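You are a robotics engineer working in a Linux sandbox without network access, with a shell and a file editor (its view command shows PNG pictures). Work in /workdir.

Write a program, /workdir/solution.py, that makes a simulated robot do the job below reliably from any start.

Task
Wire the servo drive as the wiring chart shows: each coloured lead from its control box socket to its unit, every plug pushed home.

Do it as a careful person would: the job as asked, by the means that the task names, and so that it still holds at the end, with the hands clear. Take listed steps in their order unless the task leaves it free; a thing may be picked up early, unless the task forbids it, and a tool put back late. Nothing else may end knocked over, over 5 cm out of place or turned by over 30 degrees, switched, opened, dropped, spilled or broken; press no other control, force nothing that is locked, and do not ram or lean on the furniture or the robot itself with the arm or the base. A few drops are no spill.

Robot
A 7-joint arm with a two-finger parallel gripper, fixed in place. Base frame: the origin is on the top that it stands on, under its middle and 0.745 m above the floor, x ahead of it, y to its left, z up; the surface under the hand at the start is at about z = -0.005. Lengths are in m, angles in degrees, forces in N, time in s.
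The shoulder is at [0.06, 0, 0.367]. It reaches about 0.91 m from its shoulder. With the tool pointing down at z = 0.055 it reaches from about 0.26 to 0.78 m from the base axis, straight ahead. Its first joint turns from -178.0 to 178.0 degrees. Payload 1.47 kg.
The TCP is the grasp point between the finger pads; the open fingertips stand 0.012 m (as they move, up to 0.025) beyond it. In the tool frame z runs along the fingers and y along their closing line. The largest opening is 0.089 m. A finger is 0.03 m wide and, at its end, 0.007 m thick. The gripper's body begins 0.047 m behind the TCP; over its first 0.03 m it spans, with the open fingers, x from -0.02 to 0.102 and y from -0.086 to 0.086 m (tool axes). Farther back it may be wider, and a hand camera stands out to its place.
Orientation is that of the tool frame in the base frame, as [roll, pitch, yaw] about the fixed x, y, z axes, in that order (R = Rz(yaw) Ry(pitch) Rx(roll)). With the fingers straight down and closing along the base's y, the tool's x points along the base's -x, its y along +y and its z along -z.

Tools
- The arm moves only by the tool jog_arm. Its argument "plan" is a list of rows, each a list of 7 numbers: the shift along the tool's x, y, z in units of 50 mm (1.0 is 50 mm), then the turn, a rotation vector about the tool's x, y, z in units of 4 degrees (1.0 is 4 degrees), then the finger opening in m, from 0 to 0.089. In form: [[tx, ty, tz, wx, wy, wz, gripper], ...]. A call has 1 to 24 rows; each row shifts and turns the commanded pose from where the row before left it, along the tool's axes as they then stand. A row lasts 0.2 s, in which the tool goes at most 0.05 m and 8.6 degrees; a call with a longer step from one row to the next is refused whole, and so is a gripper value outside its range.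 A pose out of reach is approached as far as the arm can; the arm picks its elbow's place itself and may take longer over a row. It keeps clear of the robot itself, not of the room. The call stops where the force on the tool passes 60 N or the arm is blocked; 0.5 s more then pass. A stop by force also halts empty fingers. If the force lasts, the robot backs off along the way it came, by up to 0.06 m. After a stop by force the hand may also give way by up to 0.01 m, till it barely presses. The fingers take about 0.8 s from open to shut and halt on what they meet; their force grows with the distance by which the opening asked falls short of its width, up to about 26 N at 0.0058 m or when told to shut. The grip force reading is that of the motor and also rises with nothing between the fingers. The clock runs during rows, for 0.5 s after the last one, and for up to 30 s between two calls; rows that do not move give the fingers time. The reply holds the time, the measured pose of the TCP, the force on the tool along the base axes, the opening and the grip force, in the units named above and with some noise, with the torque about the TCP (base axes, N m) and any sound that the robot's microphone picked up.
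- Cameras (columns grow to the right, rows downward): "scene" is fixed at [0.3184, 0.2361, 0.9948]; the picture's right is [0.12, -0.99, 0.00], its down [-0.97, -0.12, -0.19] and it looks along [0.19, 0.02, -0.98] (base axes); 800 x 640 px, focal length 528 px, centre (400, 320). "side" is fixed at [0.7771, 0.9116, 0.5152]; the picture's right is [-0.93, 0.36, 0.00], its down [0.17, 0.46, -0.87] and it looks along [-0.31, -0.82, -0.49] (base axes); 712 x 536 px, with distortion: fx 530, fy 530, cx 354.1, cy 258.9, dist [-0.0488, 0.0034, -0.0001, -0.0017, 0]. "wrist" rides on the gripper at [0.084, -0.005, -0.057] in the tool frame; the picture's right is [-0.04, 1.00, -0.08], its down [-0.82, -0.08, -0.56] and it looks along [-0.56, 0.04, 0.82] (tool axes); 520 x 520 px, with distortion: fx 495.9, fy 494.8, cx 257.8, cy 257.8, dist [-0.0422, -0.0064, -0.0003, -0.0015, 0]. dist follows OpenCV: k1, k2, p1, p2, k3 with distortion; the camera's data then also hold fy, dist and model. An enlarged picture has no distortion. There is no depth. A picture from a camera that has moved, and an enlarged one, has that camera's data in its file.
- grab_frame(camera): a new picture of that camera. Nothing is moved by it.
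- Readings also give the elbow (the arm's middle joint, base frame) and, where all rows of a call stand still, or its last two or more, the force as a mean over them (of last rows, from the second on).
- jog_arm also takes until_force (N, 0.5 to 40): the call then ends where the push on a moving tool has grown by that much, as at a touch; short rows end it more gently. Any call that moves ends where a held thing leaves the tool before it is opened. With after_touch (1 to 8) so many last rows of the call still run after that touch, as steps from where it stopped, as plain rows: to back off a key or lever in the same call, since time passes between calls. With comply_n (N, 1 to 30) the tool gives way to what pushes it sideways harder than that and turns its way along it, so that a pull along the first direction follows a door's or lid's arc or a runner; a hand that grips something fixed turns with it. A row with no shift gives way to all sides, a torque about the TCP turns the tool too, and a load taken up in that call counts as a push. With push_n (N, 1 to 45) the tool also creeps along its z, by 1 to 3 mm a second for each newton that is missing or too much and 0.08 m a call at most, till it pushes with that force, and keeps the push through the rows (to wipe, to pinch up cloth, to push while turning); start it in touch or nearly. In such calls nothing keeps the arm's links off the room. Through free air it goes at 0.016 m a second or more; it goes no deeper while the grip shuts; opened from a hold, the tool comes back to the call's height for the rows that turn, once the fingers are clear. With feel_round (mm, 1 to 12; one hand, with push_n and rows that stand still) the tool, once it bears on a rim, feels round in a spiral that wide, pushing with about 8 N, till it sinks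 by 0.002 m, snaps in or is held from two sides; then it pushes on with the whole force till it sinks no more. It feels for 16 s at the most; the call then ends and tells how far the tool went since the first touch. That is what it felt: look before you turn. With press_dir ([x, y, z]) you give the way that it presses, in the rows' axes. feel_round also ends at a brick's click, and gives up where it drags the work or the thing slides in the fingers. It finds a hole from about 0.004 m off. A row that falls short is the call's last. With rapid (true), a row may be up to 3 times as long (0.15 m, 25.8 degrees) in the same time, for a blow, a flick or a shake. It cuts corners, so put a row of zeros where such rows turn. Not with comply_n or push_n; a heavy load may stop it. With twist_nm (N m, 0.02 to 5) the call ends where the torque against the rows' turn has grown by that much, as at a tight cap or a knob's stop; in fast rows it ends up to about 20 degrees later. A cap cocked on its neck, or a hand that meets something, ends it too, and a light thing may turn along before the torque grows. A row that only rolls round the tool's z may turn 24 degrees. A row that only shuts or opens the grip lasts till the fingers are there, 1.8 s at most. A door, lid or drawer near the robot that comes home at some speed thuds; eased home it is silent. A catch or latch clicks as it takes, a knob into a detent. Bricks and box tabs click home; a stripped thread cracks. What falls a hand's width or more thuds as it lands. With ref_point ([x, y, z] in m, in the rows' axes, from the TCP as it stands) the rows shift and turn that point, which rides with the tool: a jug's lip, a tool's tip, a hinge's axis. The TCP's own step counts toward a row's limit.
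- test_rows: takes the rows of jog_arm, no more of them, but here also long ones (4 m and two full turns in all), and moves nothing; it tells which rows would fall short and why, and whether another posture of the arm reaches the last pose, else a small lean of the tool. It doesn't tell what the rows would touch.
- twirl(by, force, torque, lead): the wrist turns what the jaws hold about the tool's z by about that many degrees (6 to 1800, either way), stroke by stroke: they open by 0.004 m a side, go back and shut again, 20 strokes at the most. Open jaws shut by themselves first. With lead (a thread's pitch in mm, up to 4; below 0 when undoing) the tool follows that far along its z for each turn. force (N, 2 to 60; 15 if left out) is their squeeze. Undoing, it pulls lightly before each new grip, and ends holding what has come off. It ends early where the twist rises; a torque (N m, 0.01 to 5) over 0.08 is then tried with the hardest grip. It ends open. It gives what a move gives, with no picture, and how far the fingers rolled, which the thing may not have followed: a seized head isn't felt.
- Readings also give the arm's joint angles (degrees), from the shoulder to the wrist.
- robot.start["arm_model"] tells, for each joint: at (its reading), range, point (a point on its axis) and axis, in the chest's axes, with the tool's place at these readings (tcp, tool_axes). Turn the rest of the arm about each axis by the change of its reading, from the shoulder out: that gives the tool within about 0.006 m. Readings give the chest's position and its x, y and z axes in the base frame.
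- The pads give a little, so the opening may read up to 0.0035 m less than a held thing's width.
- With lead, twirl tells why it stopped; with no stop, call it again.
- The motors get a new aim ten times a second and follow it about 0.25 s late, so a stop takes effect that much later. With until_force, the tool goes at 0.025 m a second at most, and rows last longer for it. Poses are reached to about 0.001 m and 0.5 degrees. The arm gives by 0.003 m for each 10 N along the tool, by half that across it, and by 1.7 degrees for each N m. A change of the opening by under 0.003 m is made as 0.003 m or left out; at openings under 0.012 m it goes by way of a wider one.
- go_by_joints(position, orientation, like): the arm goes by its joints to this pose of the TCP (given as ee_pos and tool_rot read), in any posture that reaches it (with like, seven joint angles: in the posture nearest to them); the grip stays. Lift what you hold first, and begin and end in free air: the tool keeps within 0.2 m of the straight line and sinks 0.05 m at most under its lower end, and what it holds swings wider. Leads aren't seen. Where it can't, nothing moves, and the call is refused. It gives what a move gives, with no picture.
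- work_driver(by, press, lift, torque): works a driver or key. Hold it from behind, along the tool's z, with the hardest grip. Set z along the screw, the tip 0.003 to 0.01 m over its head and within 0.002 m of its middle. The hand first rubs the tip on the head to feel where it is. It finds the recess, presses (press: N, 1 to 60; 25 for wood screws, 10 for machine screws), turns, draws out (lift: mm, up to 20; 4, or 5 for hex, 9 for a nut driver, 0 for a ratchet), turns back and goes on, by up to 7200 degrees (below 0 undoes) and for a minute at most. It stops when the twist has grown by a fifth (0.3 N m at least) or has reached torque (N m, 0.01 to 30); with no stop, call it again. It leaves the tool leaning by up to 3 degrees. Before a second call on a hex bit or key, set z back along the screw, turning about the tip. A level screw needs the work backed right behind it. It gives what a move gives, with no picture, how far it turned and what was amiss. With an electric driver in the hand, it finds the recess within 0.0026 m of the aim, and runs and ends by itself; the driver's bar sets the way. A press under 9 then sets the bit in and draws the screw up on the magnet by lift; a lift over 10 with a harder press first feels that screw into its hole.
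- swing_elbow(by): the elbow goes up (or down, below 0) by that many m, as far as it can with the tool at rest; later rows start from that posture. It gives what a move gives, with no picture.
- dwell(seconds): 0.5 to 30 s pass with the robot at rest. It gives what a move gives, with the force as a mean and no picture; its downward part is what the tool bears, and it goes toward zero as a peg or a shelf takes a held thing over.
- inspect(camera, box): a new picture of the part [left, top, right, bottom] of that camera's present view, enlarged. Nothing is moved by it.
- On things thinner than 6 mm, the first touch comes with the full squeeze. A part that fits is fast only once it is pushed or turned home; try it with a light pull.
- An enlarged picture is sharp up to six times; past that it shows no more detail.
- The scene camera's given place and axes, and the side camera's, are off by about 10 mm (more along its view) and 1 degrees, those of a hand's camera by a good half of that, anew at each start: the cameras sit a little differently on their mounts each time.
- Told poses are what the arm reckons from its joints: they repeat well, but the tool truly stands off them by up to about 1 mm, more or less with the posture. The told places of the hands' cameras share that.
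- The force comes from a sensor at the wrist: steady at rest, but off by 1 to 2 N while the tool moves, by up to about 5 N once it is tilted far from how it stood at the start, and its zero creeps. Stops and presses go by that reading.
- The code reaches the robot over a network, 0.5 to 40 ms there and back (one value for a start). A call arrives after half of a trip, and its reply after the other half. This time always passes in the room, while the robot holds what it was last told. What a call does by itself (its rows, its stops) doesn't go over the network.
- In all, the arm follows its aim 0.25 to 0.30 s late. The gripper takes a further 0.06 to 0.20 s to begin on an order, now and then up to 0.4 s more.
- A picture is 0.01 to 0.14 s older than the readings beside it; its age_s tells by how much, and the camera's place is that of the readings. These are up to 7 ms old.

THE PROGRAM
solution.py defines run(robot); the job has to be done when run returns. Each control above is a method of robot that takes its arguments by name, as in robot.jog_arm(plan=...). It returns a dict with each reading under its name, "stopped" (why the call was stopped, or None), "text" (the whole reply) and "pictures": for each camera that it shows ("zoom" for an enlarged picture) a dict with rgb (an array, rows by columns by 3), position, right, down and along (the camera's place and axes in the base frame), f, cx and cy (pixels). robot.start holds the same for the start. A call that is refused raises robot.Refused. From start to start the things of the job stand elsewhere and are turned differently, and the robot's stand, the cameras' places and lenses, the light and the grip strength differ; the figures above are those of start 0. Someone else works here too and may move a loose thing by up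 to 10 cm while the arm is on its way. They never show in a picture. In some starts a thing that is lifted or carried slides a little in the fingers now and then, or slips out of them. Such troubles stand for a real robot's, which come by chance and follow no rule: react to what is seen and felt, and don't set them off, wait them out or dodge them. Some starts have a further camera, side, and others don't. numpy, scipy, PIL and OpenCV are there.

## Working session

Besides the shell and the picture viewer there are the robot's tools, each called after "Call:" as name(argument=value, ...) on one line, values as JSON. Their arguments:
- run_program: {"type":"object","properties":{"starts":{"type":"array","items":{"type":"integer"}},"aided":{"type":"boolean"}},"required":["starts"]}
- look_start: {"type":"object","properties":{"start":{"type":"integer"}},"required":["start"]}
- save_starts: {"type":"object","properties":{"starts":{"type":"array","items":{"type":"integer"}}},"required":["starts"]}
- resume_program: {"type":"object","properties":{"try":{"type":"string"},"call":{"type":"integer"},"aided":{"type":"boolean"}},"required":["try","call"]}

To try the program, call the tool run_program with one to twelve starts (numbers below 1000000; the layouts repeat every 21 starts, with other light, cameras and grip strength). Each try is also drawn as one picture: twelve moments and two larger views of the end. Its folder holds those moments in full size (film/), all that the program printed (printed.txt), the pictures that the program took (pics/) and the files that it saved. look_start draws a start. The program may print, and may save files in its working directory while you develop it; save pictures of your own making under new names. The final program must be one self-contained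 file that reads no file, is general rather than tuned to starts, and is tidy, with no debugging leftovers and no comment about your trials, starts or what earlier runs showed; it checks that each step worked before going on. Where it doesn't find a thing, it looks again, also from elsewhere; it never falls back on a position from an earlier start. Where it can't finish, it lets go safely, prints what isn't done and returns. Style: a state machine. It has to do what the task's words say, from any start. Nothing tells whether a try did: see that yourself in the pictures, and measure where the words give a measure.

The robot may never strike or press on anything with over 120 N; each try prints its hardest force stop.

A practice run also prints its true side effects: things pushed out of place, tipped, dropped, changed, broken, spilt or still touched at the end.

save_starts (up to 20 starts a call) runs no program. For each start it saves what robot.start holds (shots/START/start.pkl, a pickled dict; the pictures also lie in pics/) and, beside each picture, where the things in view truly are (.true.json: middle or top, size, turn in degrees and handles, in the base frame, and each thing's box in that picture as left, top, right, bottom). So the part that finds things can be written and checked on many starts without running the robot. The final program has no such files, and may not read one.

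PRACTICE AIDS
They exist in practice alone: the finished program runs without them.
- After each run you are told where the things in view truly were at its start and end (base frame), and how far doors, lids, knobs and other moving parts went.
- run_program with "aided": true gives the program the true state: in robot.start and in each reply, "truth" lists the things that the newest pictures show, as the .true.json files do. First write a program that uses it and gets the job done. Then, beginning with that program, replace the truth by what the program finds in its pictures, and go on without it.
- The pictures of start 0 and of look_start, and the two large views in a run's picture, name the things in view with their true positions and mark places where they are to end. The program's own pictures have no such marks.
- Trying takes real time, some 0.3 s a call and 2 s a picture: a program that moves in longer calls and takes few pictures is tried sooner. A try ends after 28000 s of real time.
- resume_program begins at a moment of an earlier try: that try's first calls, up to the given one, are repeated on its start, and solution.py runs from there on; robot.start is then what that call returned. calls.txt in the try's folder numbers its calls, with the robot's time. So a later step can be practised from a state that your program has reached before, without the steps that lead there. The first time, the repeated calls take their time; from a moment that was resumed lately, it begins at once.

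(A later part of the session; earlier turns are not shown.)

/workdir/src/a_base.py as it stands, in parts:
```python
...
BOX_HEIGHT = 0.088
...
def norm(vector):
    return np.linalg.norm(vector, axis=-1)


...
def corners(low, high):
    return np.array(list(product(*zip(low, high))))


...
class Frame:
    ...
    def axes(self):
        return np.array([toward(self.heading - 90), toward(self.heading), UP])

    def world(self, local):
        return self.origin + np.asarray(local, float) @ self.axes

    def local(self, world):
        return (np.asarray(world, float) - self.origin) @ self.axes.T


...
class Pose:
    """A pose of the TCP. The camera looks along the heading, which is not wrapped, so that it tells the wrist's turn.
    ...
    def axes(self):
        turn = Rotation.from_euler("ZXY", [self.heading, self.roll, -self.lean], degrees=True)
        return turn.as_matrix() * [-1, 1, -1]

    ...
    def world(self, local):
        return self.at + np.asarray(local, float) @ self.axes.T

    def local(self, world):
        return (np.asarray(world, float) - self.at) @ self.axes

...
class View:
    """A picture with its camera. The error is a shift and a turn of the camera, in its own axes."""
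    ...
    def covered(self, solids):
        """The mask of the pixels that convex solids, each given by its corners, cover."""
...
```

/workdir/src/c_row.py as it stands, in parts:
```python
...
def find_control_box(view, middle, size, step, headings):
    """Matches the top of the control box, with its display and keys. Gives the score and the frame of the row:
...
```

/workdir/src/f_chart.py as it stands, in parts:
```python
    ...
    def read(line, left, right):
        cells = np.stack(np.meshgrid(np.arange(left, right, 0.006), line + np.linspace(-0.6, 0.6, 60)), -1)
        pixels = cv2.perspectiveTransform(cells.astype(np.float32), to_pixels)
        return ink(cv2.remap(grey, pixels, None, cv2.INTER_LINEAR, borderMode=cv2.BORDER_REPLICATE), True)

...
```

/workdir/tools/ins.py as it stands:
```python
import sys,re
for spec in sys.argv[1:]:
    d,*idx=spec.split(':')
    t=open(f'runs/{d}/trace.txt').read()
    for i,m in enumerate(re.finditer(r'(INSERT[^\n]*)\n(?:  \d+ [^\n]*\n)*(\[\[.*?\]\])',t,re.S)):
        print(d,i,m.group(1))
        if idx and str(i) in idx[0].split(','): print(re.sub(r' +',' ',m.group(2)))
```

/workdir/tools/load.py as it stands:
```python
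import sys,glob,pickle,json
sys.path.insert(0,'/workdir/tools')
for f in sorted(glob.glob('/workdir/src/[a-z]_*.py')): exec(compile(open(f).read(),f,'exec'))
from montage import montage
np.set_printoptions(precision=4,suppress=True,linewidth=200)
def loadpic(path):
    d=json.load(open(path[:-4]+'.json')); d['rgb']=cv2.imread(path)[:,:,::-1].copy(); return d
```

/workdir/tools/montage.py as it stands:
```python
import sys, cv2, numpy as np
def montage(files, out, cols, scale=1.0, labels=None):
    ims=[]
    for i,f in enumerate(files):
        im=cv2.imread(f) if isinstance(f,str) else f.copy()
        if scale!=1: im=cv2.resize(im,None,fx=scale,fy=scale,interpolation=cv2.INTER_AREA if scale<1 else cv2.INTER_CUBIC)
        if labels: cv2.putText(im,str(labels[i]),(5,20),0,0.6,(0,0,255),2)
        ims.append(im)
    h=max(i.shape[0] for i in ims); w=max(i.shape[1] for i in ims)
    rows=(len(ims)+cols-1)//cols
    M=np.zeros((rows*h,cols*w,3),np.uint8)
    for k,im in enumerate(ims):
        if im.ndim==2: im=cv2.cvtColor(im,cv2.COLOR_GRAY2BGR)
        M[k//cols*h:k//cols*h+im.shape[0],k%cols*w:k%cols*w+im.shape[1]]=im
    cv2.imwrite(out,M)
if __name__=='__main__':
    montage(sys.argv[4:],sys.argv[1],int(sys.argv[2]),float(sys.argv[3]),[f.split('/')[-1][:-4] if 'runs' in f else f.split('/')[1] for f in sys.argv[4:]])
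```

View /tmp/m.png

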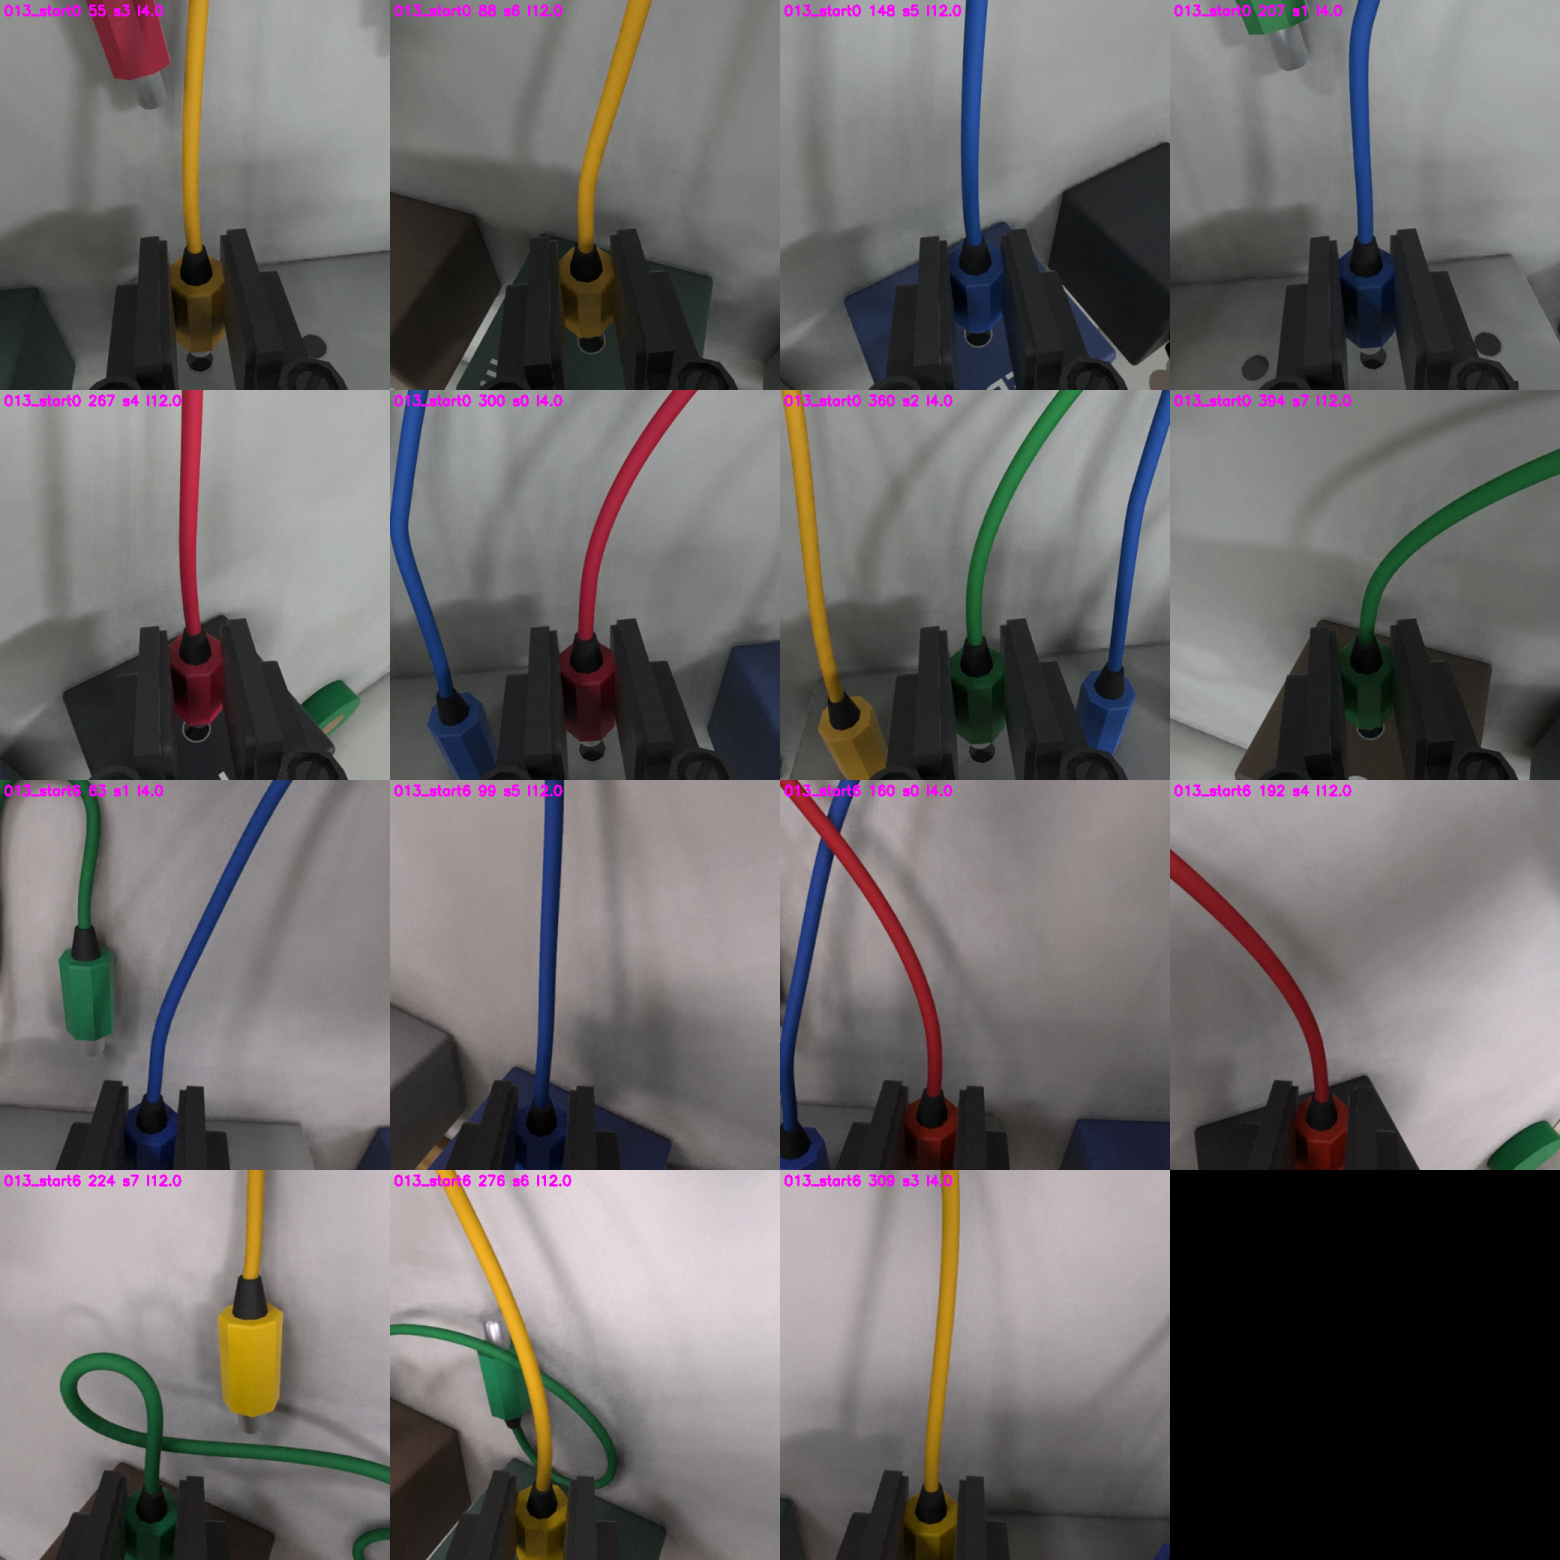

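```bash
cd /workdir && cat > tools/slip.py <<'E'
import sys,pickle,glob
exec(open('/workdir/tools/load.py').read())
def inhand(k):
    P=Pose(**k['pose'])
    T=[t for t in k['truth'] if t['name'].startswith(k['colour']) and 'plug' in t['name']]
    if not T: return None
    key='middle' if 'middle' in T[0] else 'top'
    t=min(T,key=lambda t:norm(np.array(t[key])-P.at))
    return P.local(t[key])*1000
for d in sys.argv[1:]:
    K=pickle.load(open(f'{d}/kept.pkl','rb')); g=None
    for k in K:
        if k['tag']=='gripped' and k['plug']: g=inhand(k); plan=Pose(**k['pose']).local(k['plug'][0])*1000
        if k['tag']=='carried':
            c=inhand(k)
            if g is not None and c is not None: print(d,k['n'],k['colour'],k['socket'],'lean',round(k['grip']['lean']),'model',plan.round(1),'grip-model',(g-plan).round(1),'slip',(c-g).round(1))
E
python tools/slip.py runs/013_start* runs/012_start*; grep -h "out of reach" runs/01[123]*/trace.txt | cut -c1-420 | head -5; python - <<'E'
import pickle,glob,collections
C=collections.Counter()
for f in glob.glob('/workdir/runs/01[123]*/log.pkl'):
    for l in pickle.load(open(f,'rb')):
        r=l['reply']; C[(str(r.get('stopped'))[:90], 'out of reach' in r['text'])]+=1
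for k,v in C.most_common(20): print(v,k)
K=pickle.load(open('/workdir/runs/013_start0/kept.pkl','rb'))
print([k for k in K if k['tag']=='carried'][0]['truth'])
E
```

```text
  10 jog_arm {'plan': 10} 22.2 [0.5434, -0.013, 0.1909] [170.9, 10.4, 158.5] F [0.4, -0.5, 0.1] g 0.089 q [-176, -8, 174, 136, 15, 24, -175] ['out of reach, approached as far as the arm can: row 8 (row 8: joint 1, 3, 7 at its end (1 is at the shoulder); short by 0.016 m and 6.0 degrees)']
  14 jog_arm {'plan': 12} 28.5 [0.504, -0.1259, 0.1929] [-162.4, 10.2, -160.6] F [0.0, -0.2, 0.0] g 0.0887 q [158, -4, -174, 144, -32, 17, 176] ['out of reach, approached as far as the arm can: row 9 (row 9: joint 3, 7 at its end (1 is at the shoulder); short by 0.006 m and 2.0 degrees)']
  306 jog_arm {'plan': 10} 586.4 [0.1186, -0.5504, 0.3413] [-174.4, -4.9, 177.6] F [-0.1, -0.1, 0.1] g 0.0889 q [-86, 60, 26, 24, 151, -94, -74] ['out of reach, approached as far as the arm can: row 5 (row 5: joint 6 at its end (1 is at the shoulder); short']
TROUBLE the arm did not get there (out of reach)
  308 jog_arm {'plan': 3} 589.1 [0.121, -0.5465, 0.3592] [-173.5, -4.7, 177.6] F [-0.1, -0.3, 0.2] g 0.0258 q [-86, 57, 28, 27, 150, -94, -72] ['out of reach, approached as far as the arm can: row 1 (row 1: joint 6 at its end (1 is at the shoulder); short']
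3571 ('None', False)
27 ('stopped in row 3: it sank and bears again, or is held from two sides; the commanded pose i', False)
24 ('stopped in row 7: the force on the tool changed by as much as was asked; the commanded pos', False)
19 ('stopped in row 8: the force on the tool changed by as much as was asked; the commanded pos', False)
16 ('stopped in row 6: the force on the tool changed by as much as was asked; the commanded pos', False)
14 ('None', True)
11 ('stopped in row 5: the force on the tool changed by as much as was asked; the commanded pos', False)
11 ('stopped in row 3: the force on the tool changed by as much as was asked; the commanded pos', False)
10 ('stopped in row 4: the force on the tool changed by as much as was asked; the commanded pos', False)
9 ('stopped in row 13: the force on the tool changed by as much as was asked; the commanded po', False)
9 ('stopped in row 9: the force on the tool changed by as much as was asked; the commanded pos', False)
7 ('stopped in row 10: the force on the tool changed by as much as was asked; the commanded po', False)
4 ('stopped in row 19: the force on the tool changed by as much as was asked; the commanded po', False)
3 ('stopped in row 18: the force on the tool changed by as much as was asked; the commanded po', False)
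2 ('stopped in row 16: the force on the tool changed by as much as was asked; the commanded po', False)
2 ('stopped in row 3: the held thing left the tool; the commanded pose is now the measured one', False)
2 ('stopped in row 1: the force on the tool changed by as much as was asked; the commanded pos', False)
1 ('stopped in row 20: the force on the tool changed by as much as was asked; the commanded po', False)
1 ('stopped in row 12: the force on the tool changed by as much as was asked; the commanded po', False)
1 ('stopped in row 2: the force on the tool changed by as much as was asked; the commanded pos', False)
[{'name': 'red lead', 'centre': [0.375, 0.22, -0.001], 'corners': [[0.441, 0.123, 0.003], [0.462, 0.278, 0.003], [0.341, 0.274, 0.0], [0.332, 0.188, -0.003]], 'top_z': 0.003}, {'name': 'red plug', 'centre': [0.485, 0.28, 0.003], 'size': [0.016, 0.016, 0.049], 'yaw': -87.0, 'tilt': 90, 'foot_top_z': [-0.005, 0.011]}, {'name': 'red plug', 'centre': [0.461, 0.112, 0.003], 'size': [0.016, 0.016, 0.049], 'yaw': -119.0, 'tilt': 90, 'foot_top_z': [-0.005, 0.011]}, {'name': 'blue lead', 'centre': [0.517, 0.464, -0.003], 'corners': [[0.554, 0.352, 0.003], [0.617, 0.499, 0.003], [0.504, 0.525, -0.003], [0.467, 0.438, -0.003]], 'top_z': 0.003}, {'name': 'blue plug', 'centre': [0.638, 0.49, 0.003], 'size': [0.016, 0.016, 0.049], 'yaw': -113.0, 'tilt': 90, 'foot_top_z': [-0.005, 0.011]}, {'name': 'blue plug', 'centre': [0.571, 0.337, 0.003], 'size': [0.016, 0.016, 0.049], 'yaw': -133.0, 'tilt': 90, 'foot_top_z': [-0.005, 0.011]}, {'name': 'green lead', 'centre': [0.442, 0.286, -0.003], 'corners': [[0.484, 0.194, 0.003], [0.541, 0.299, 0.003], [0.429, 0.343, -0.003], [0.384, 0.27, -0.003]], 'top_z': 0.003}, {'name': 'green plug', 'centre': [0.561, 0.288, 0.003], 'size': [0.016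, 0.016, 0.049], 'yaw': -119.0, 'tilt': 90, 'foot_top_z': [-0.005, 0.011]}, {'name': 'green plug', 'centre': [0.504, 0.183, 0.003], 'size': [0.016, 0.016, 0.049], 'yaw': -119.0, 'tilt': 90, 'foot_top_z': [-0.005, 0.011]}, {'name': 'yellow lead', 'centre': [0.386, 0.118, 0.009], 'corners': [[0.51, 0.088, 0.037], [0.426, 0.162, 0.012], [0.323, 0.122, -0.003], [0.324, 0.015, 0.003]], 'top_z': 0.037}, {'name': 'yellow plug', 'centre': [0.527, 0.074, 0.037], 'size': [0.016, 0.016, 0.049], 'yaw': -129.0, 'tilt': 90, 'foot_top_z': [0.029, 0.045]}, {'name': 'yellow plug', 'centre': [0.336, -0.005, 0.003], 'size': [0.016, 0.016, 0.049], 'yaw': -151.0, 'tilt': 90, 'foot_top_z': [-0.005, 0.011]}, {'name': 'wiring chart', 'centre': [0.738, -0.015, 0.192], 'size': [0.399, 0.123, 0.393], 'yaw': -135.0, 'tilt': 0, 'foot_top_z': [-0.005, 0.388]}]Traceback (most recent call last):
  File "/workdir/tools/slip.py", line 13, in <module>
    if k['tag']=='gripped' and k['plug']: g=inhand(k); plan=Pose(**k['pose']).local(k['plug'][0])*1000
                                            ~~~~~~^^^
  File "/workdir/tools/slip.py", line 8, in inhand
    t=min(T,key=lambda t:norm(np.array(t[key])-P.at))
  File "/workdir/tools/slip.py", line 8, in <lambda>
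    t=min(T,key=lambda t:norm(np.array(t[key])-P.at))
                                       ~^^^^^
KeyError: 'top'
```

```bash
cd /workdir && sed -i "s/key='middle' if 'middle' in T\[0\] else 'top'/key='centre'/; s/return P.local(t\[key\])\*1000/return np.r_[P.local(t[key])*1000,t['tilt']]/; s/plan=Pose(\*\*k\['pose'\]).local(k\['plug'\]\[0\])\*1000/plan=np.r_[Pose(**k['pose']).local(k['plug'][0])*1000,90]/" tools/slip.py && python tools/slip.py runs/013_start* runs/012_start*; grep -B3 -A3 -h "left the tool" runs/01[23]*/trace.txt | cut -c1-260
```

```text
runs/013_start0 55 yellow 3 lean 4 model [-9.8 -0.7 18.7 90. ] grip-model [-1.9  0.6  0.3  0. ] slip [ 0.7 -0.5  0.4  0. ]
runs/013_start0 88 yellow 6 lean 12 model [-9.7  0.2 21.7 90. ] grip-model [-1.2  0.4  0.5  0. ] slip [ 1.2 -1.9 -0.   0. ]
runs/013_start0 148 blue 5 lean 12 model [-8.4  1.1 22.7 90. ] grip-model [-0.2 -1.5  0.2  0. ] slip [-1.3 -0.3  0.4  0. ]
runs/013_start0 207 blue 1 lean 4 model [-6.8 -1.9 18.3 90. ] grip-model [-0.1  2.6  0.2  0. ] slip [-1.4 -0.9  0.5  2. ]
runs/013_start0 267 red 4 lean 12 model [-9.1 -1.1 22.8 90. ] grip-model [-1.   1.2  0.4  0. ] slip [-0.5 -0.1  0.7  3. ]
runs/013_start0 300 red 0 lean 4 model [-9.1  0.9 18.1 90. ] grip-model [0.1 0.1 0.2 0. ] slip [-0.8 -2.4  0.7  0. ]
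runs/013_start0 360 green 2 lean 4 model [-10.3  -0.1  18.3  90. ] grip-model [-1.8  0.5  0.3  0. ] slip [ 0.4 -0.8  0.3  0. ]
runs/013_start0 394 green 7 lean 12 model [-10.   -0.5  21.8  90. ] grip-model [-0.1  1.9  0.2  0. ] slip [-0.7 -2.3  0.2  0. ]
runs/013_start10 55 blue 1 lean 4 model [-8.6 -0.9 18.1 90. ] grip-model [0.1 0.5 0.5 0. ] slip [-0.1 -0.1  0.3  0. ]
runs/013_start10 110 blue 5 lean 12 model [-9.4 -0.8 21.7 90. ] grip-model [ 0.9  0.2  0.3 -1. ] slip [ 0.5  0.1  1.9 -2. ]
runs/013_start10 147 blue 5 lean 12 model [-6.5 -0.2 22.  90. ] grip-model [ 1.3 -0.  -0.8 -6. ] slip [ 0.3 -0.5 -0.5  1. ]
runs/013_start10 183 blue 5 lean 12 model [-8.5 -0.1 22.3 90. ] grip-model [ 2.1 -0.  -1.  -6. ] slip [ 0.2 -0.5 -0.8  1. ]
runs/013_start2 63 blue 1 lean 4 model [-7.7 -0.3 19.5 90. ] grip-model [ 0.  -0.2  1.   0. ] slip [ 0.4  0.6 -0.6  0. ]
runs/013_start2 100 blue 5 lean 12 model [-8.5 -1.5 23.8 90. ] grip-model [1.8 1.2 0.6 0. ] slip [0.1 0.1 0.3 3. ]
runs/013_start2 139 blue 5 lean 12 model [-7.9  0.7 22.2 90. ] grip-model [ 0.8 -1.2  0.9  0. ] slip [ 0.5  0.5 -0.4  0. ]
runs/013_start2 204 blue 5 lean 12 model [-7.9 -2.4 23.3 90. ] grip-model [1.2 2.6 0.8 0. ] slip [ 0.2 -1.   1.4  0. ]
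runs/013_start2 243 blue 5 lean 19 model [-9.6  0.7 25.8 90. ] grip-model [ 5.7 -0.8 -0.9  0. ] slip [-0.5 -0.1 -0.3  0. ]
runs/013_start2 304 yellow 6 lean 12 model [-8.9  0.6 22.9 90. ] grip-model [ 2.2 -0.7 -0.5 -2. ] slip [-0.7 -0.5 -0.1  0. ]
runs/013_start2 368 yellow 6 lean 12 model [-10.2   1.6  24.2  90. ] grip-model [ 1.1 -2.3  0.8  0. ] slip [-0.7  0.1  0.2  4. ]
runs/013_start2 407 yellow 6 lean 19 model [-9.4  0.  25.2 90. ] grip-model [ 4.8 -0.1 -0.6  0. ] slip [-0.8  0.2  0.   0. ]
runs/013_start2 444 yellow 3 lean 4 model [-8.2  0.  19.7 90. ] grip-model [ 0.4  0.6 -0.  -1. ] slip [ 0.  -1.1  0.   0. ]
runs/013_start2 508 red 0 lean 4 model [-11.   -0.1  20.2  90. ] grip-model [ 1.  -0.4 -0.1 -1. ] slip [-0.1  0.3  0.3  0. ]
runs/013_start3 55 blue 1 lean 4 model [-9.1 -0.7 19.3 90. ] grip-model [-0.1  0.4  0.4  0. ] slip [ 0.5 -0.5  0.1  0. ]
runs/013_start3 86 blue 5 lean 12 model [-8.4  0.2 23.1 90. ] grip-model [ 1.1 -0.8  0.2  0. ] slip [-0.4 -0.  -1.   0. ]
runs/013_start3 117 yellow 6 lean 12 model [-10.6  -0.9  21.   90. ] grip-model [ 1.4 -0.6  0.1  0. ] slip [0.3 0.3 0.9 0. ]
runs/013_start3 193 yellow 3 lean 4 model [-10.1  -0.4  23.8  90. ] grip-model [ 1.1 -0.7  0.3  0. ] slip [-0.4  0.5 -0.5  0. ]
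runs/013_start3 251 red 0 lean 4 model [-8.7 -0.9 23.3 90. ] grip-model [ 0.8 -0.1  0.3  0. ] slip [-0.1 -0.2 -0.4  0. ]
runs/013_start3 283 red 4 lean 12 model [-9.4  0.  22.2 90. ] grip-model [1.4 0.1 0.1 0. ] slip [-1.2 -0.1  0.   0. ]
runs/013_start4 82 blue 5 lean 12 model [-9.3  0.3 21.2 90. ] grip-model [ 0.4 -0.9  1.5  0. ] slip [-0.5  0.  -0.2  0. ]
runs/013_start4 116 blue 1 lean 4 model [-9.2  0.4 19.8 90. ] grip-model [ 0.9 -0.9  0.4 -2. ] slip [0.4 0.1 0.1 0. ]
runs/013_start6 63 blue 1 lean 4 model [-10.6  -1.1  19.2  90. ] grip-model [-0.6  1.3  0.9  0. ] slip [-0.   1.1  0.2  0. ]
runs/013_start6 99 blue 5 lean 12 model [-9.  -0.  21.3 90. ] grip-model [-2.9  1.2  1.5  0. ] slip [-0.3 -0.6 -0.5  0. ]
runs/013_start6 160 red 0 lean 4 model [-8.1 -0.5 20.1 90. ] grip-model [-0.6  1.6  1.   0. ] slip [0.1 0.5 0.4 0. ]
runs/013_start6 192 red 4 lean 12 model [-9.3 -0.9 22.4 90. ] grip-model [-1.   1.8  1.1  0. ] slip [1.8 0.  0.  0. ]
runs/013_start6 224 green 7 lean 12 model [-10.   -1.   22.1  90. ] grip-model [0.8 2.4 0.8 0. ] slip [-0.4  0.1 -0.   0. ]
runs/013_start6 276 yellow 6 lean 12 model [-9.7  0.2 24.2 90. ] grip-model [-0.3  1.5  0.8  0. ] slip [-0.7  0.   0.4  0. ]
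runs/013_start6 309 yellow 3 lean 4 model [-9.1  0.  19.1 90. ] grip-model [-1.1  0.5  1.   0. ] slip [1.1 0.7 0.1 0. ]
runs/012_start0 55 yellow 6 lean 10 model [-9.6  0.2 21.4 90. ] grip-model [-1.7 -0.5  0.4  0. ] slip [ 1.3 -0.8  0.3  0. ]
runs/012_start0 77 yellow 3 lean 10 model [-9.2  0.2 21.6 90. ] grip-model [-1.6 -0.4  0.4  0. ] slip [-0.  -0.4 -0.3  0. ]
runs/012_start0 99 blue 1 lean 10 model [-8.6  0.3 21.7 90. ] grip-model [-0.2 -0.3  0.1  0. ] slip [-0.3 -0.6  0.2  0. ]
runs/012_start0 122 blue 5 lean 10 model [-8.6 -0.2 21.5 90. ] grip-model [ 1.1 -0.8 -0.1  0. ] slip [-2.2  0.7  1.   1. ]
runs/012_start0 144 red 4 lean 10 model [-8.9 -0.3 22.3 90. ] grip-model [-0.8 -0.9  0.2  0. ] slip [-0.8  1.3 -0.1  0. ]
runs/012_start0 166 green 2 lean 10 model [-8.5 -0.5 25.5 90. ] grip-model [-2.5 -0.8 -1.5  8. ] slip [-0.   0.9  0.6  0. ]
runs/012_start0 189 green 7 lean 10 model [-10.1   1.1  28.8  90. ] grip-model [-1.2 -2.6  0.6  0. ] slip [ 1.3 -0.5  0.1  1. ]
runs/012_start2 63 yellow 3 lean 10 model [-9.   1.  21.3 90. ] grip-model [ 0.7 -1.2  0.9  0. ] slip [-0.9  0.3 -0.8  0. ]
runs/012_start2 88 yellow 6 lean 10 model [-7.9  0.  21.8 90. ] grip-model [ 0.7 -0.4  0.9  0. ] slip [ 0.  -0.1 -0.1  0. ]
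runs/012_start2 113 blue 1 lean 10 model [-7.9  0.2 22.4 90. ] grip-model [ 0.4 -0.1  0.9  0. ] slip [ 0.7 -0.6 -0.4  0. ]
runs/012_start2 138 blue 5 lean 10 model [-10.4  -1.3  21.   90. ] grip-model [1.8 1.  0.7 0. ] slip [-0.3  0.1  0.1  0. ]
runs/012_start2 182 red 4 lean 10 model [-8.5 -0.3 24.9 90. ] grip-model [-0.1 -0.6  0.   0. ] slip [ 114.1 -232.5  129.4   -1. ]
runs/012_start2 201 red 4 lean 10 model [-9.2 -1.2 26.  90. ] grip-model [ 0.6  0.5 -0.1 -1. ] slip [ 0.5  0.2 -0.   0. ]
runs/012_start2 224 red 0 lean 10 model [-9.3 -0.3 25.5 90. ] grip-model [ 0.7 -0.6 -0.1  0. ] slip [ 0.1  0.3 -0.2  0. ]
runs/012_start2 262 green 7 lean 18 model [-8.3  1.7 27.  90. ] grip-model [ 2.3 -2.   0.3  0. ] slip [-0.2  0.4 -0.2  0. ]
runs/012_start3 55 yellow 6 lean 10 model [-8.7 -1.  22.  90. ] grip-model [ 0.9 -0.7  0.1  0. ] slip [-0.3  0.2  0.3  0. ]
runs/012_start3 77 yellow 3 lean 10 model [-8.9 -0.1 25.4 90. ] grip-model [ 2.4 -1.  -1.2 -4. ] slip [-0.6  0.2  0.4  0. ]
runs/012_start3 99 blue 5 lean 10 model [-9.  -0.4 22.5 90. ] grip-model [ 0.7 -0.6  0.1  0. ] slip [ 0.3  0.1 -0.6  0. ]
runs/012_start3 122 blue 1 lean 10 model [-9.3 -0.6 22.3 90. ] grip-model [ 0.7 -0.6  0.1  0. ] slip [ 0.6  0.5 -0.3  0. ]
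runs/012_start3 145 red 4 lean 10 model [-9.3 -0.1 21.7 90. ] grip-model [ 1.4 -0.5 -0.   0. ] slip [-0.8 -0.2  0.4  0. ]
runs/012_start3 168 green 7 lean 10 model [-8.1  0.9 31.1 90. ] grip-model [ 5.  -3.3 -1.1  0. ] slip [-0.9 -0.3  0.2  3. ]
runs/012_start3 188 red 0 lean 10 model [-9.3  1.5 25.5 90. ] grip-model [ 1.1 -1.4 -1.  -1. ] slip [ 0.8 -0.3  0.5  1. ]
runs/012_start3 210 green 7 lean 18 model [-8.4 -0.9 23.9 90. ] grip-model [ 2.1 -0.2 -0.5  0. ] slip [ 0.9  0.1 -0.3  0. ]
runs/012_start3 247 green 2 lean 10 model [-9.5 -0.1 22.4 90. ] grip-model [ 2.7  0.  -0.3 -1. ] slip [-1.2 -0.5 -0.5  0. ]
runs/012_start4 55 blue 1 lean 10 model [-8.9  0.9 21.1 90. ] grip-model [ 0.3 -1.1  1.5  0. ] slip [ 0.4 -0.2 -0.9  0. ]
runs/012_start4 77 blue 5 lean 10 model [-9.1  0.3 23.3 90. ] grip-model [0.8 0.2 1.4 0. ] slip [-0.9 -1.4 -0.6  0. ]
runs/012_start4 99 yellow 3 lean 10 model [-9.1  0.5 22.3 90. ] grip-model [ 0.1 -0.9  1.5  0. ] slip [-0.3 -0.3  0.1  0. ]
runs/012_start4 121 yellow 6 lean 10 model [-9.   0.2 22.4 90. ] grip-model [ 0.6 -0.   1.4  0. ] slip [ 0.1 -1.  -0.2  0. ]
runs/012_start4 144 red 4 lean 10 model [-9.6  0.6 22.  90. ] grip-model [ 0.5 -1.3  1.4  0. ] slip [ 1.   0.6 -0.   5. ]
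runs/012_start4 167 green 7 lean 10 model [-9.3  0.3 21.8 90. ] grip-model [ 0.6 -0.3  1.4  0. ] slip [ 0.7 -0.8 -0.2  0. ]
  189 grab_frame {'camera': 'wrist'} []
STATE insert
  190 jog_arm {'plan': 11, 'until_force': 3} 405.8 [0.3878, -0.0875, 0.0617] [-154.4, 8.5, 145.7] F [-0.3, 0.0, 0.1] g 0.0137 q [-3, 20, -2, 146, -54, 32, -98] ['stopped in row 6: the force on the tool changed by as much as was asked; the commanded pose now li
  191 jog_arm {'plan': 3, 'push_n': 24, 'feel_round': 4} 413.9 [0.4032, -0.0919, 0.0645] [-153.1, 8.1, 145.6] F [-0.2, -1.2, 2.2] g 0.0 q [-3, 22, -1, 142, -51, 35, -101] ['the tool went since the first touch: [0.0152, -0.0046, 0.0028]', 'stopped in row 3: the
INSERT green 7 -25 [  1.4 -14.2   1.6] [-4.8  0.6  4.4]  stopped in row 3: the held thing left the tool; the commanded pose is now the measured one
  192 jog_arm {'plan': 16, 'until_force': 3} 417.6 [0.3972, -0.0866, 0.0642] [-153.1, 8.1, 145.6] F [-0.4, -1.1, -0.1] g 0.0 q [-3, 21, -1, 143, -51, 35, -100] []
TROUBLE the plug is not fast
  193 jog_arm {'plan': 3} 419.6 [0.3962, -0.0858, 0.0641] [-153.1, 8.1, 145.6] F [-0.2, -1.0, 0.2] g 0.0258 q [-3, 21, -1, 143, -51, 35, -100] []
--
  168 grab_frame {'camera': 'wrist'} []
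STATE insert
  169 jog_arm {'plan': 12, 'until_force': 3} 349.8 [0.3456, -0.7009, 0.0661] [-154.7, 9.1, -178.0] F [-1.3, 0.1, -0.4] g 0.0137 q [-59, 65, -11, 72, 21, 18, 100] ['stopped in row 12: the force on the tool changed by as much as was asked; the commanded pose now
  170 jog_arm {'plan': 3, 'push_n': 24, 'feel_round': 4} 358.6 [0.358, -0.6982, 0.0702] [-153.8, 9.1, -177.6] F [-0.6, -0.4, 0.1] g 0.0 q [-58, 65, -12, 72, 22, 17, 100] ['the tool went since the first touch: [0.0121, 0.0031, 0.004]', 'stopped in row 3: the he
INSERT green 7 -25 [-0.3 -5.9 -0.3] [-3.5  6.3  3.8]  stopped in row 3: the held thing left the tool; the commanded pose is now the measured one
  171 jog_arm {'plan': 16, 'until_force': 3} 362.3 [0.3488, -0.6979, 0.0706] [-153.7, 9.2, -177.6] F [-0.1, -0.1, -0.1] g 0.0 q [-58, 64, -11, 74, 22, 16, 99] []
TROUBLE the plug is not fast
  172 jog_arm {'plan': 3} 363.9 [0.3488, -0.6979, 0.0705] [-153.7, 9.2, -177.6] F [-0.1, -0.1, -0.3] g 0.0258 q [-58, 64, -11, 74, 22, 16, 99] []
```

```bash
cd /workdir && cat > /tmp/sc.py <<'E'
exec(open('/workdir/tools/load.py').read())
from multiprocessing import Pool
def f(s):
    st=pickle.load(open(f'shots/{s}/start.pkl','rb'))
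    view=View(st['pictures']['scene'])
    middle = view.eye + view.axes[2] * (BOX_HEIGHT - 0.005 - view.eye[2]) / view.axes[2, 2]
    sc,row=find_control_box(view,middle,1.2,.004,range(0,360,4))
    m=view.covered([row.world(corners((-.11,-.02,0),(.11,.09,.09)))])
    view.rgb[m]=np.median(view.rgb[m],0)
    s2,r2=find_control_box(view,middle,1.2,.004,range(0,360,4))
    T=json.load(open(glob.glob(f'shots/{s}/pics/*scene.true.json')[0]))
    T=T if isinstance(T,list) else T.get('things',T)
    ch=[t for t in T if 'chart' in t['name']]
    return s,round(sc,2),round(s2,2),row.local(r2.origin).round(2),(row.local(ch[0]['centre']).round(3) if ch else None), np.round(st['ee_pos'],2), row.local(st['ee_pos']).round(2)
cv2.setNumThreads(1)
for r in Pool(8).map(f,range(40)): print(*r)
E
nproc; python /tmp/sc.py
```

```text
2
0 0.83 0.54 [-0.34  0.15  0.  ] [-0.007  0.176  0.197] [ 0.44 -0.15  0.3 ] [0.29 0.03 0.3 ]
1 0.89 0.55 [-0.2   0.04  0.  ] None [-0.14 -0.39  0.32] [-0.03 -0.5   0.33]
2 0.83 0.52 [-0.46  0.13  0.  ] None [-0.06 -0.39  0.32] [-0.03 -0.4   0.33]
3 0.82 0.55 [-0.32  0.16  0.  ] [-0.007  0.194  0.223] [ 0.33 -0.2   0.31] [-0.23 -0.06  0.31]
4 0.81 0.54 [-0.45  0.06  0.  ] None [0.3  0.26 0.3 ] [-0.   -0.33  0.3 ]
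5 0.82 0.53 [ 0.  -0.4  0. ] None [ 0.21 -0.49  0.37] [ 0.06 -0.24  0.38]
6 0.88 0.54 [-0.26 -0.01  0.  ] [-0.073  0.177  0.189] [0.38 0.09 0.38] [-0.29 -0.    0.39]
7 0.96 0.5 [-0.38 -0.3   0.  ] [0.03  0.157 0.187] [ 0.43 -0.3   0.33] [-0.12 -0.01  0.33]
8 0.88 0.54 [ 0.47 -0.3   0.  ] None [0.4  0.24 0.37] [ 0.02 -0.33  0.38]
9 0.64 0.53 [-0.42 -0.22  0.  ] [-0.026  0.196  0.208] [ 0.17 -0.4   0.3 ] [-0.04 -0.09  0.3 ]
10 0.82 0.51 [-0.19  0.04  0.  ] [0.053 0.172 0.207] [0.28 0.4  0.3 ] [-0.2   0.09  0.31]
11 0.81 0.56 [ 0.43 -0.07  0.  ] [0.018 0.168 0.198] [ 0.46 -0.07  0.3 ] [ 0.16 -0.07  0.3 ]
12 0.83 0.55 [-0.45  0.17  0.  ] None [ 0.46 -0.07  0.3 ] [ 0.03 -0.37  0.31]
13 0.9 0.55 [ 0.06 -0.27  0.  ] None [ 0.2  -0.46  0.35] [ 0.06 -0.21  0.35]
14 0.85 0.55 [-0.37  0.14  0.  ] [-0.05   0.207  0.209] [0.45 0.09 0.28] [0.33 0.06 0.28]
15 0.86 0.51 [-0.42 -0.3   0.  ] [-0.068  0.167  0.203] [ 0.4  -0.27  0.35] [-0.2   0.02  0.36]
16 0.76 0.56 [-0.08 -0.43  0.  ] None [ 0.45 -0.11  0.34] [ 0.03 -0.43  0.34]
17 0.85 0.55 [-0.21  0.05  0.  ] None [-0.12 -0.46  0.32] [-0.02 -0.53  0.33]
18 0.87 0.54 [ 0.12 -0.23  0.  ] None [ 0.23 -0.38  0.32] [ 0.01 -0.16  0.33]
19 0.82 0.53 [-0.06 -0.03  0.  ] [-0.032  0.179  0.19 ] [ 0.3  -0.39  0.33] [-0.06 -0.11  0.34]
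20 0.86 0.54 [-0.36  0.02  0.  ] [-0.14   0.141  0.204] [0.37 0.35 0.28] [-0.11 -0.03  0.28]
21 0.82 0.52 [-0.37  0.16  0.  ] [0.005 0.176 0.197] [0.45 0.1  0.29] [ 0.1  -0.12  0.3 ]
22 0.8 0.52 [-0.2   0.05  0.  ] None [ 0.31 -0.26  0.38] [-0.2  -0.04  0.38]
23 0.85 0.54 [-0.22 -0.04  0.  ] [-0.046  0.21   0.217] [ 0.3  -0.34  0.36] [-0.12 -0.05  0.37]
24 0.9 0.58 [-0.3   0.17  0.  ] None [ 0.19 -0.33  0.37] [-0.09 -0.22  0.37]
25 0.81 0.55 [-0.21  0.04  0.  ] None [0.35 0.28 0.28] [-0.06 -0.32  0.29]
26 0.84 0.53 [ 0.09 -0.27  0.  ] None [ 0.15 -0.48  0.31] [ 0.05 -0.3   0.31]
27 0.82 0.52 [-0.49 -0.19  0.  ] [-0.105  0.187  0.189] [0.53 0.01 0.31] [-0.17  0.07  0.32]
28 0.89 0.57 [-0.36  0.15  0.  ] None [-0.04 -0.5   0.33] [ 0.11 -0.44  0.34]
29 0.87 0.55 [ 0.46 -0.32  0.  ] [-0.061  0.184  0.217] [ 0.46 -0.01  0.34] [ 0.09 -0.1   0.34]
30 0.82 0.54 [-0.41  0.12  0.  ] None [-0.08 -0.41  0.29] [ 0.   -0.37  0.3 ]
31 0.81 0.55 [-0.37  0.01  0.  ] [0.014 0.182 0.207] [0.42 0.33 0.33] [-0.09  0.02  0.33]
32 0.87 0.52 [ 0.28 -0.09  0.  ] None [ 0.36 -0.05  0.38] [ 0.23 -0.13  0.39]
33 0.84 0.55 [-0.47  0.15  0.  ] None [ 0.4  -0.21  0.32] [ 0.09 -0.21  0.33]
34 0.87 0.52 [-0.38 -0.32  0.  ] [0.042 0.168 0.2  ] [ 0.26 -0.32  0.36] [-0.09 -0.16  0.36]
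35 0.86 0.55 [-0.38  0.16  0.  ] None [-0.09  0.46  0.29] [ 0.01 -0.51  0.29]
36 0.85 0.52 [-0.45 -0.28  0.  ] [-0.084  0.165  0.203] [ 0.37 -0.28  0.38] [-0.22 -0.    0.38]
37 0.83 0.51 [0.26 0.03 0.  ] None [0.45 0.09 0.3 ] [-0.   -0.26  0.3 ]
38 0.78 0.55 [-0.18 -0.09  0.  ] None [ 0.21 -0.3   0.35] [-0.19 -0.17  0.35]
39 0.87 0.52 [0.25 0.02 0.  ] [0.09  0.185 0.208] [ 0.43 -0.17  0.37] [-0.2  -0.01  0.38]
```

```bash
cd /workdir && python tools/ins.py 013_start2:2,5 013_start10:1 013_start3 013_start4; grep -h "^cal" -A9 runs/013_start2/trace.txt; grep -h TROUBLE runs/013_start*/trace.txt | sort | uniq -c
```

```text
013_start2 0 INSERT blue 1 0 [ -0.1 -10.2   1.2] [-0.9 -0.2  1.6] snap
013_start2 1 INSERT blue 5 25 [ -0.8 -12.6   0.6] [ -1.5 -12.7   5.5] 
013_start2 2 INSERT blue 5 25 [  0.2 -11.5   0.6] [ -0.4 -11.4   4.9] 
[[ 6. 0.3 -11.4 0.7 -0.6 -6.8 1.5 16.5]
 [ 8. 0.1 -11.4 0.8 0.4 -6.2 -0.5 16.5]
 [ 8. 0.1 -11.4 0.8 0.5 -8.1 0.1 16.5]
 [ 12. 0.3 -11.3 0.9 -0.5 -12.4 2. 16.5]
 [ 16. 0.3 -11.3 0.9 -0.6 -16.4 3.5 16.5]
 [ 20. 0.3 -11.2 1.1 -0.2 -19.3 2.1 16.5]
 [ 24. 0.1 -10.9 1.2 -0.2 -23.3 3.3 16.5]
 [ 28. 0. -10.8 1.4 0.1 -26.5 1.7 16.5]
 [ 30. 0. -10.8 1.4 0. -30.8 3. 16.5]
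 [ 30. 0. -10.7 1.6 0.5 -29.8 -0. 16.5]
 [ 0. 0.5 -11.4 5.1 0.2 -2.5 -0.8 16.5]
 [ 0. -0.5 -11.4 4.9 -0.3 -0.3 -0.2 16.5]
 [ 0. -0.4 -11.4 4.9 -0.4 0. -0.1 16.5]
 [ -3. -0.3 -12.4 4.9 -0.3 0.3 -0.2 16.5]
 [ -3. -0. -14.8 4.8 -0.1 -0. -0.1 16.5]
 [ 0. -0. -14.8 4.8 -0.1 0. -0.1 16.5]]
013_start2 3 INSERT blue 5 25 [ -2.1 -12.5   1.2] [ -2.8 -13.5   6.2] 
013_start2 4 INSERT blue 5 0 [ 0.5 -6.7 -0.4] [2.3 3.6 1.2] snap
013_start2 5 INSERT yellow 6 -25 [  1.8 -12.5   0.8] [ -1.7 -12.4   3.9] 
[[ 6. 1. -12.7 1.5 -0.9 -4.1 0.9 16.5]
 [ 8. 1.1 -12.6 1.4 -1.3 -5.9 1.2 16.5]
 [ 8. 1.3 -12.5 1.2 -1.4 -6.7 1.3 16.5]
 [ 12. 1.3 -12.4 1.3 -1.8 -8.4 0.9 16.5]
 [ 16. 1.3 -12.3 1.4 -2.8 -13.1 2.2 16.5]
 [ 20. 1.4 -12.2 1.2 -3. -16.1 2.4 16.5]
 [ 24. 1.3 -12.1 1.3 -1.8 -18.7 1.9 16.5]
 [ 28. 1.2 -11.8 1.6 -3. -23. 2.1 16.5]
 [ 30. 1.1 -11.7 1.7 -4.3 -27.5 3.2 16.5]
 [ 30. 1. -11.6 1.8 -1.3 -27.3 1. 16.5]
 [ 0. -0.6 -11.9 2.8 3.2 -14.1 -2.4 16.5]
 [ 0. -1.5 -12.2 3.3 1.6 -7.6 -1.2 16.5]
 [ 0. -1.7 -12.4 3.9 0.8 -4.5 -0.9 16.5]
 [ -3. -2.9 -12. 3.5 1. -0.5 -1.8 16.5]
 [ -3. -2. -13.6 4.1 0.1 0. 0.2 16.5]
 [ 0. -2.1 -13.6 4. 0.1 0.1 0.1 16.5]]
013_start2 6 INSERT yellow 6 -25 [  0.6 -15.2   2. ] [ -2.8 -12.6   1.9] 
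013_start2 7 INSERT yellow 6 0 [-0.4 -7.3  0.6] [-2.   3.4  1.4] snap
013_start2 8 INSERT yellow 3 0 [ -0.  -12.6   1.2] [ 2.2 -1.   1.7] snap
013_start2 9 INSERT red 0 0 [  0.2 -14.7   0.8] [-1.8 -8.7  2.8] 
013_start10 0 INSERT blue 1 0 [ -0.3 -10.4   0.3] [-0.4 -0.8  0.7] snap
013_start10 1 INSERT blue 5 25 [ -0.2 -13.2  -0.7] [ -1.6 -13.2   3.8] 
[[ 6. -0.7 -13.1 0. -0.7 -4.3 1.7 16.4]
 [ 8. -0.7 -13.1 0. -0.8 -6.7 2.6 16.4]
 [ 8. -0.7 -13. 0.2 -0.3 -8.3 0.8 16.4]
 [ 12. -0.8 -12.9 0.3 -0.1 -10.5 1.2 16.4]
 [ 16. -0.7 -12.8 0.5 -0.8 -16.6 3.4 16.4]
 [ 20. -0.5 -12.8 0.7 -0.2 -18.7 1.8 16.4]
 [ 24. -0.4 -12.7 0.8 -0.9 -22.3 3.1 16.4]
 [ 28. -0.5 -12.6 1.1 -0.2 -26.2 2.3 16.4]
 [ 30. -0.4 -12.4 1.2 -0.7 -29.7 3.5 16.8]
 [ 30. -0.5 -12.5 1.3 -0.2 -29.1 0.8 16.8]
 [ 0. -1.8 -12.9 3.6 0.9 -6.8 -2.7 16.4]
 [ 0. -1.6 -13.1 3.9 -0.3 -2.4 -1.2 16.4]
 [ 0. -1.6 -13.2 3.8 0.1 -0.8 -0.5 16.4]
 [ -3. -1.9 -15.5 3.9 0.2 -0. -0.2 16.4]
 [ -3. -1.5 -16.8 3.7 0. -0. -0.2 16.4]
 [ 0. -1.5 -16.8 3.7 0. 0. -0.2 16.4]]
013_start10 2 INSERT blue 5 25 [ -0.5 -10.1   0.9] [ 1.  -8.7  3.8] 
013_start10 3 INSERT blue 5 25 [ -0.2 -11.7   0.8] [ 1.3 -8.5  2.7] 
013_start3 0 INSERT blue 1 0 [ -0.6 -10.6   0.9] [-0.8 -1.8  1.3] snap
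013_start3 1 INSERT blue 5 25 [ 1.2 -4.2  1.6] [ 1.6 -0.2  1.7] snap
013_start3 2 INSERT yellow 6 -25 [ -1.2 -10.   -0.7] [-1.4 -3.  -0.6] snap
013_start3 3 INSERT yellow 3 0 [ 1.2 -6.6  2.5] [ 1.2 -1.3  2.2] snap
013_start3 4 INSERT red 0 0 [-1.4 -3.9  1.7] [-1.7 -0.5  1.7] snap
013_start3 5 INSERT red 4 -25 [  2.  -13.   -0.7] [-1.9 -7.4  0.8] 
013_start4 0 INSERT blue 5 -25 [  0.5 -13.4  -0.9] [-1.  -2.4  1. ] snap
013_start4 1 INSERT blue 1 0 [  0.1 -11.4   2. ] [-0.  -4.6  3.6] 
cal [-0.007   0.0051 -0.0012  0.0016  0.006   0.0051] [0.3 0.3 0.2 0.3 0.2 0.2 0.1 0.2 0.3 0.3 0.3 0.4 0.3 0.3 0.3 0.3 0.5 0.5 0.4 0.4 0.1 0.2 0.1 0.2 0.1 0.1 0.  0. ] Frame(origin=array([ 0.3399, -0.4618, -0.0011]), heading=np.float64(-4.744354409912231)) [[-0.0632  0.      0.0421]
 [-0.021   0.      0.042 ]
 [ 0.021   0.      0.042 ]
 [ 0.0631 -0.      0.042 ]
 [-0.2827 -0.      0.042 ]
 [-0.1716 -0.      0.0419]
 [ 0.1718  0.      0.042 ]
 [ 0.2829 -0.      0.042 ]]
STATE read_chart
  29 jog_arm {'plan': 8} 42.3 [0.1701, -0.4484, 0.2985] [-179.8, 0.0, 175.2] F [0.2, -0.1, -0.3] g 0.0889 q [-15, 0, -61, 122, 0, 58, 109] []
     12 TROUBLE no snap
      7 TROUBLE the arm did not get there (out of reach)
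      2 TROUBLE the arm did not get there (stopped in row 1: the force on the tool changed by as much as was asked; the commanded pose now lies on the row's line, as far along as the tool got)
      1 TROUBLE the arm did not get there (stopped in row 2: the force on the tool changed by as much as was asked; the commanded pose now lies on the row's line, as far along as the tool got)
      6 TROUBLE the fingers don't hold the lead 0.0
      1 TROUBLE the fingers don't hold the lead 0.0107
     14 TROUBLE the fingers met something
      2 TROUBLE the lead is not where it was, or can't be gripped
```

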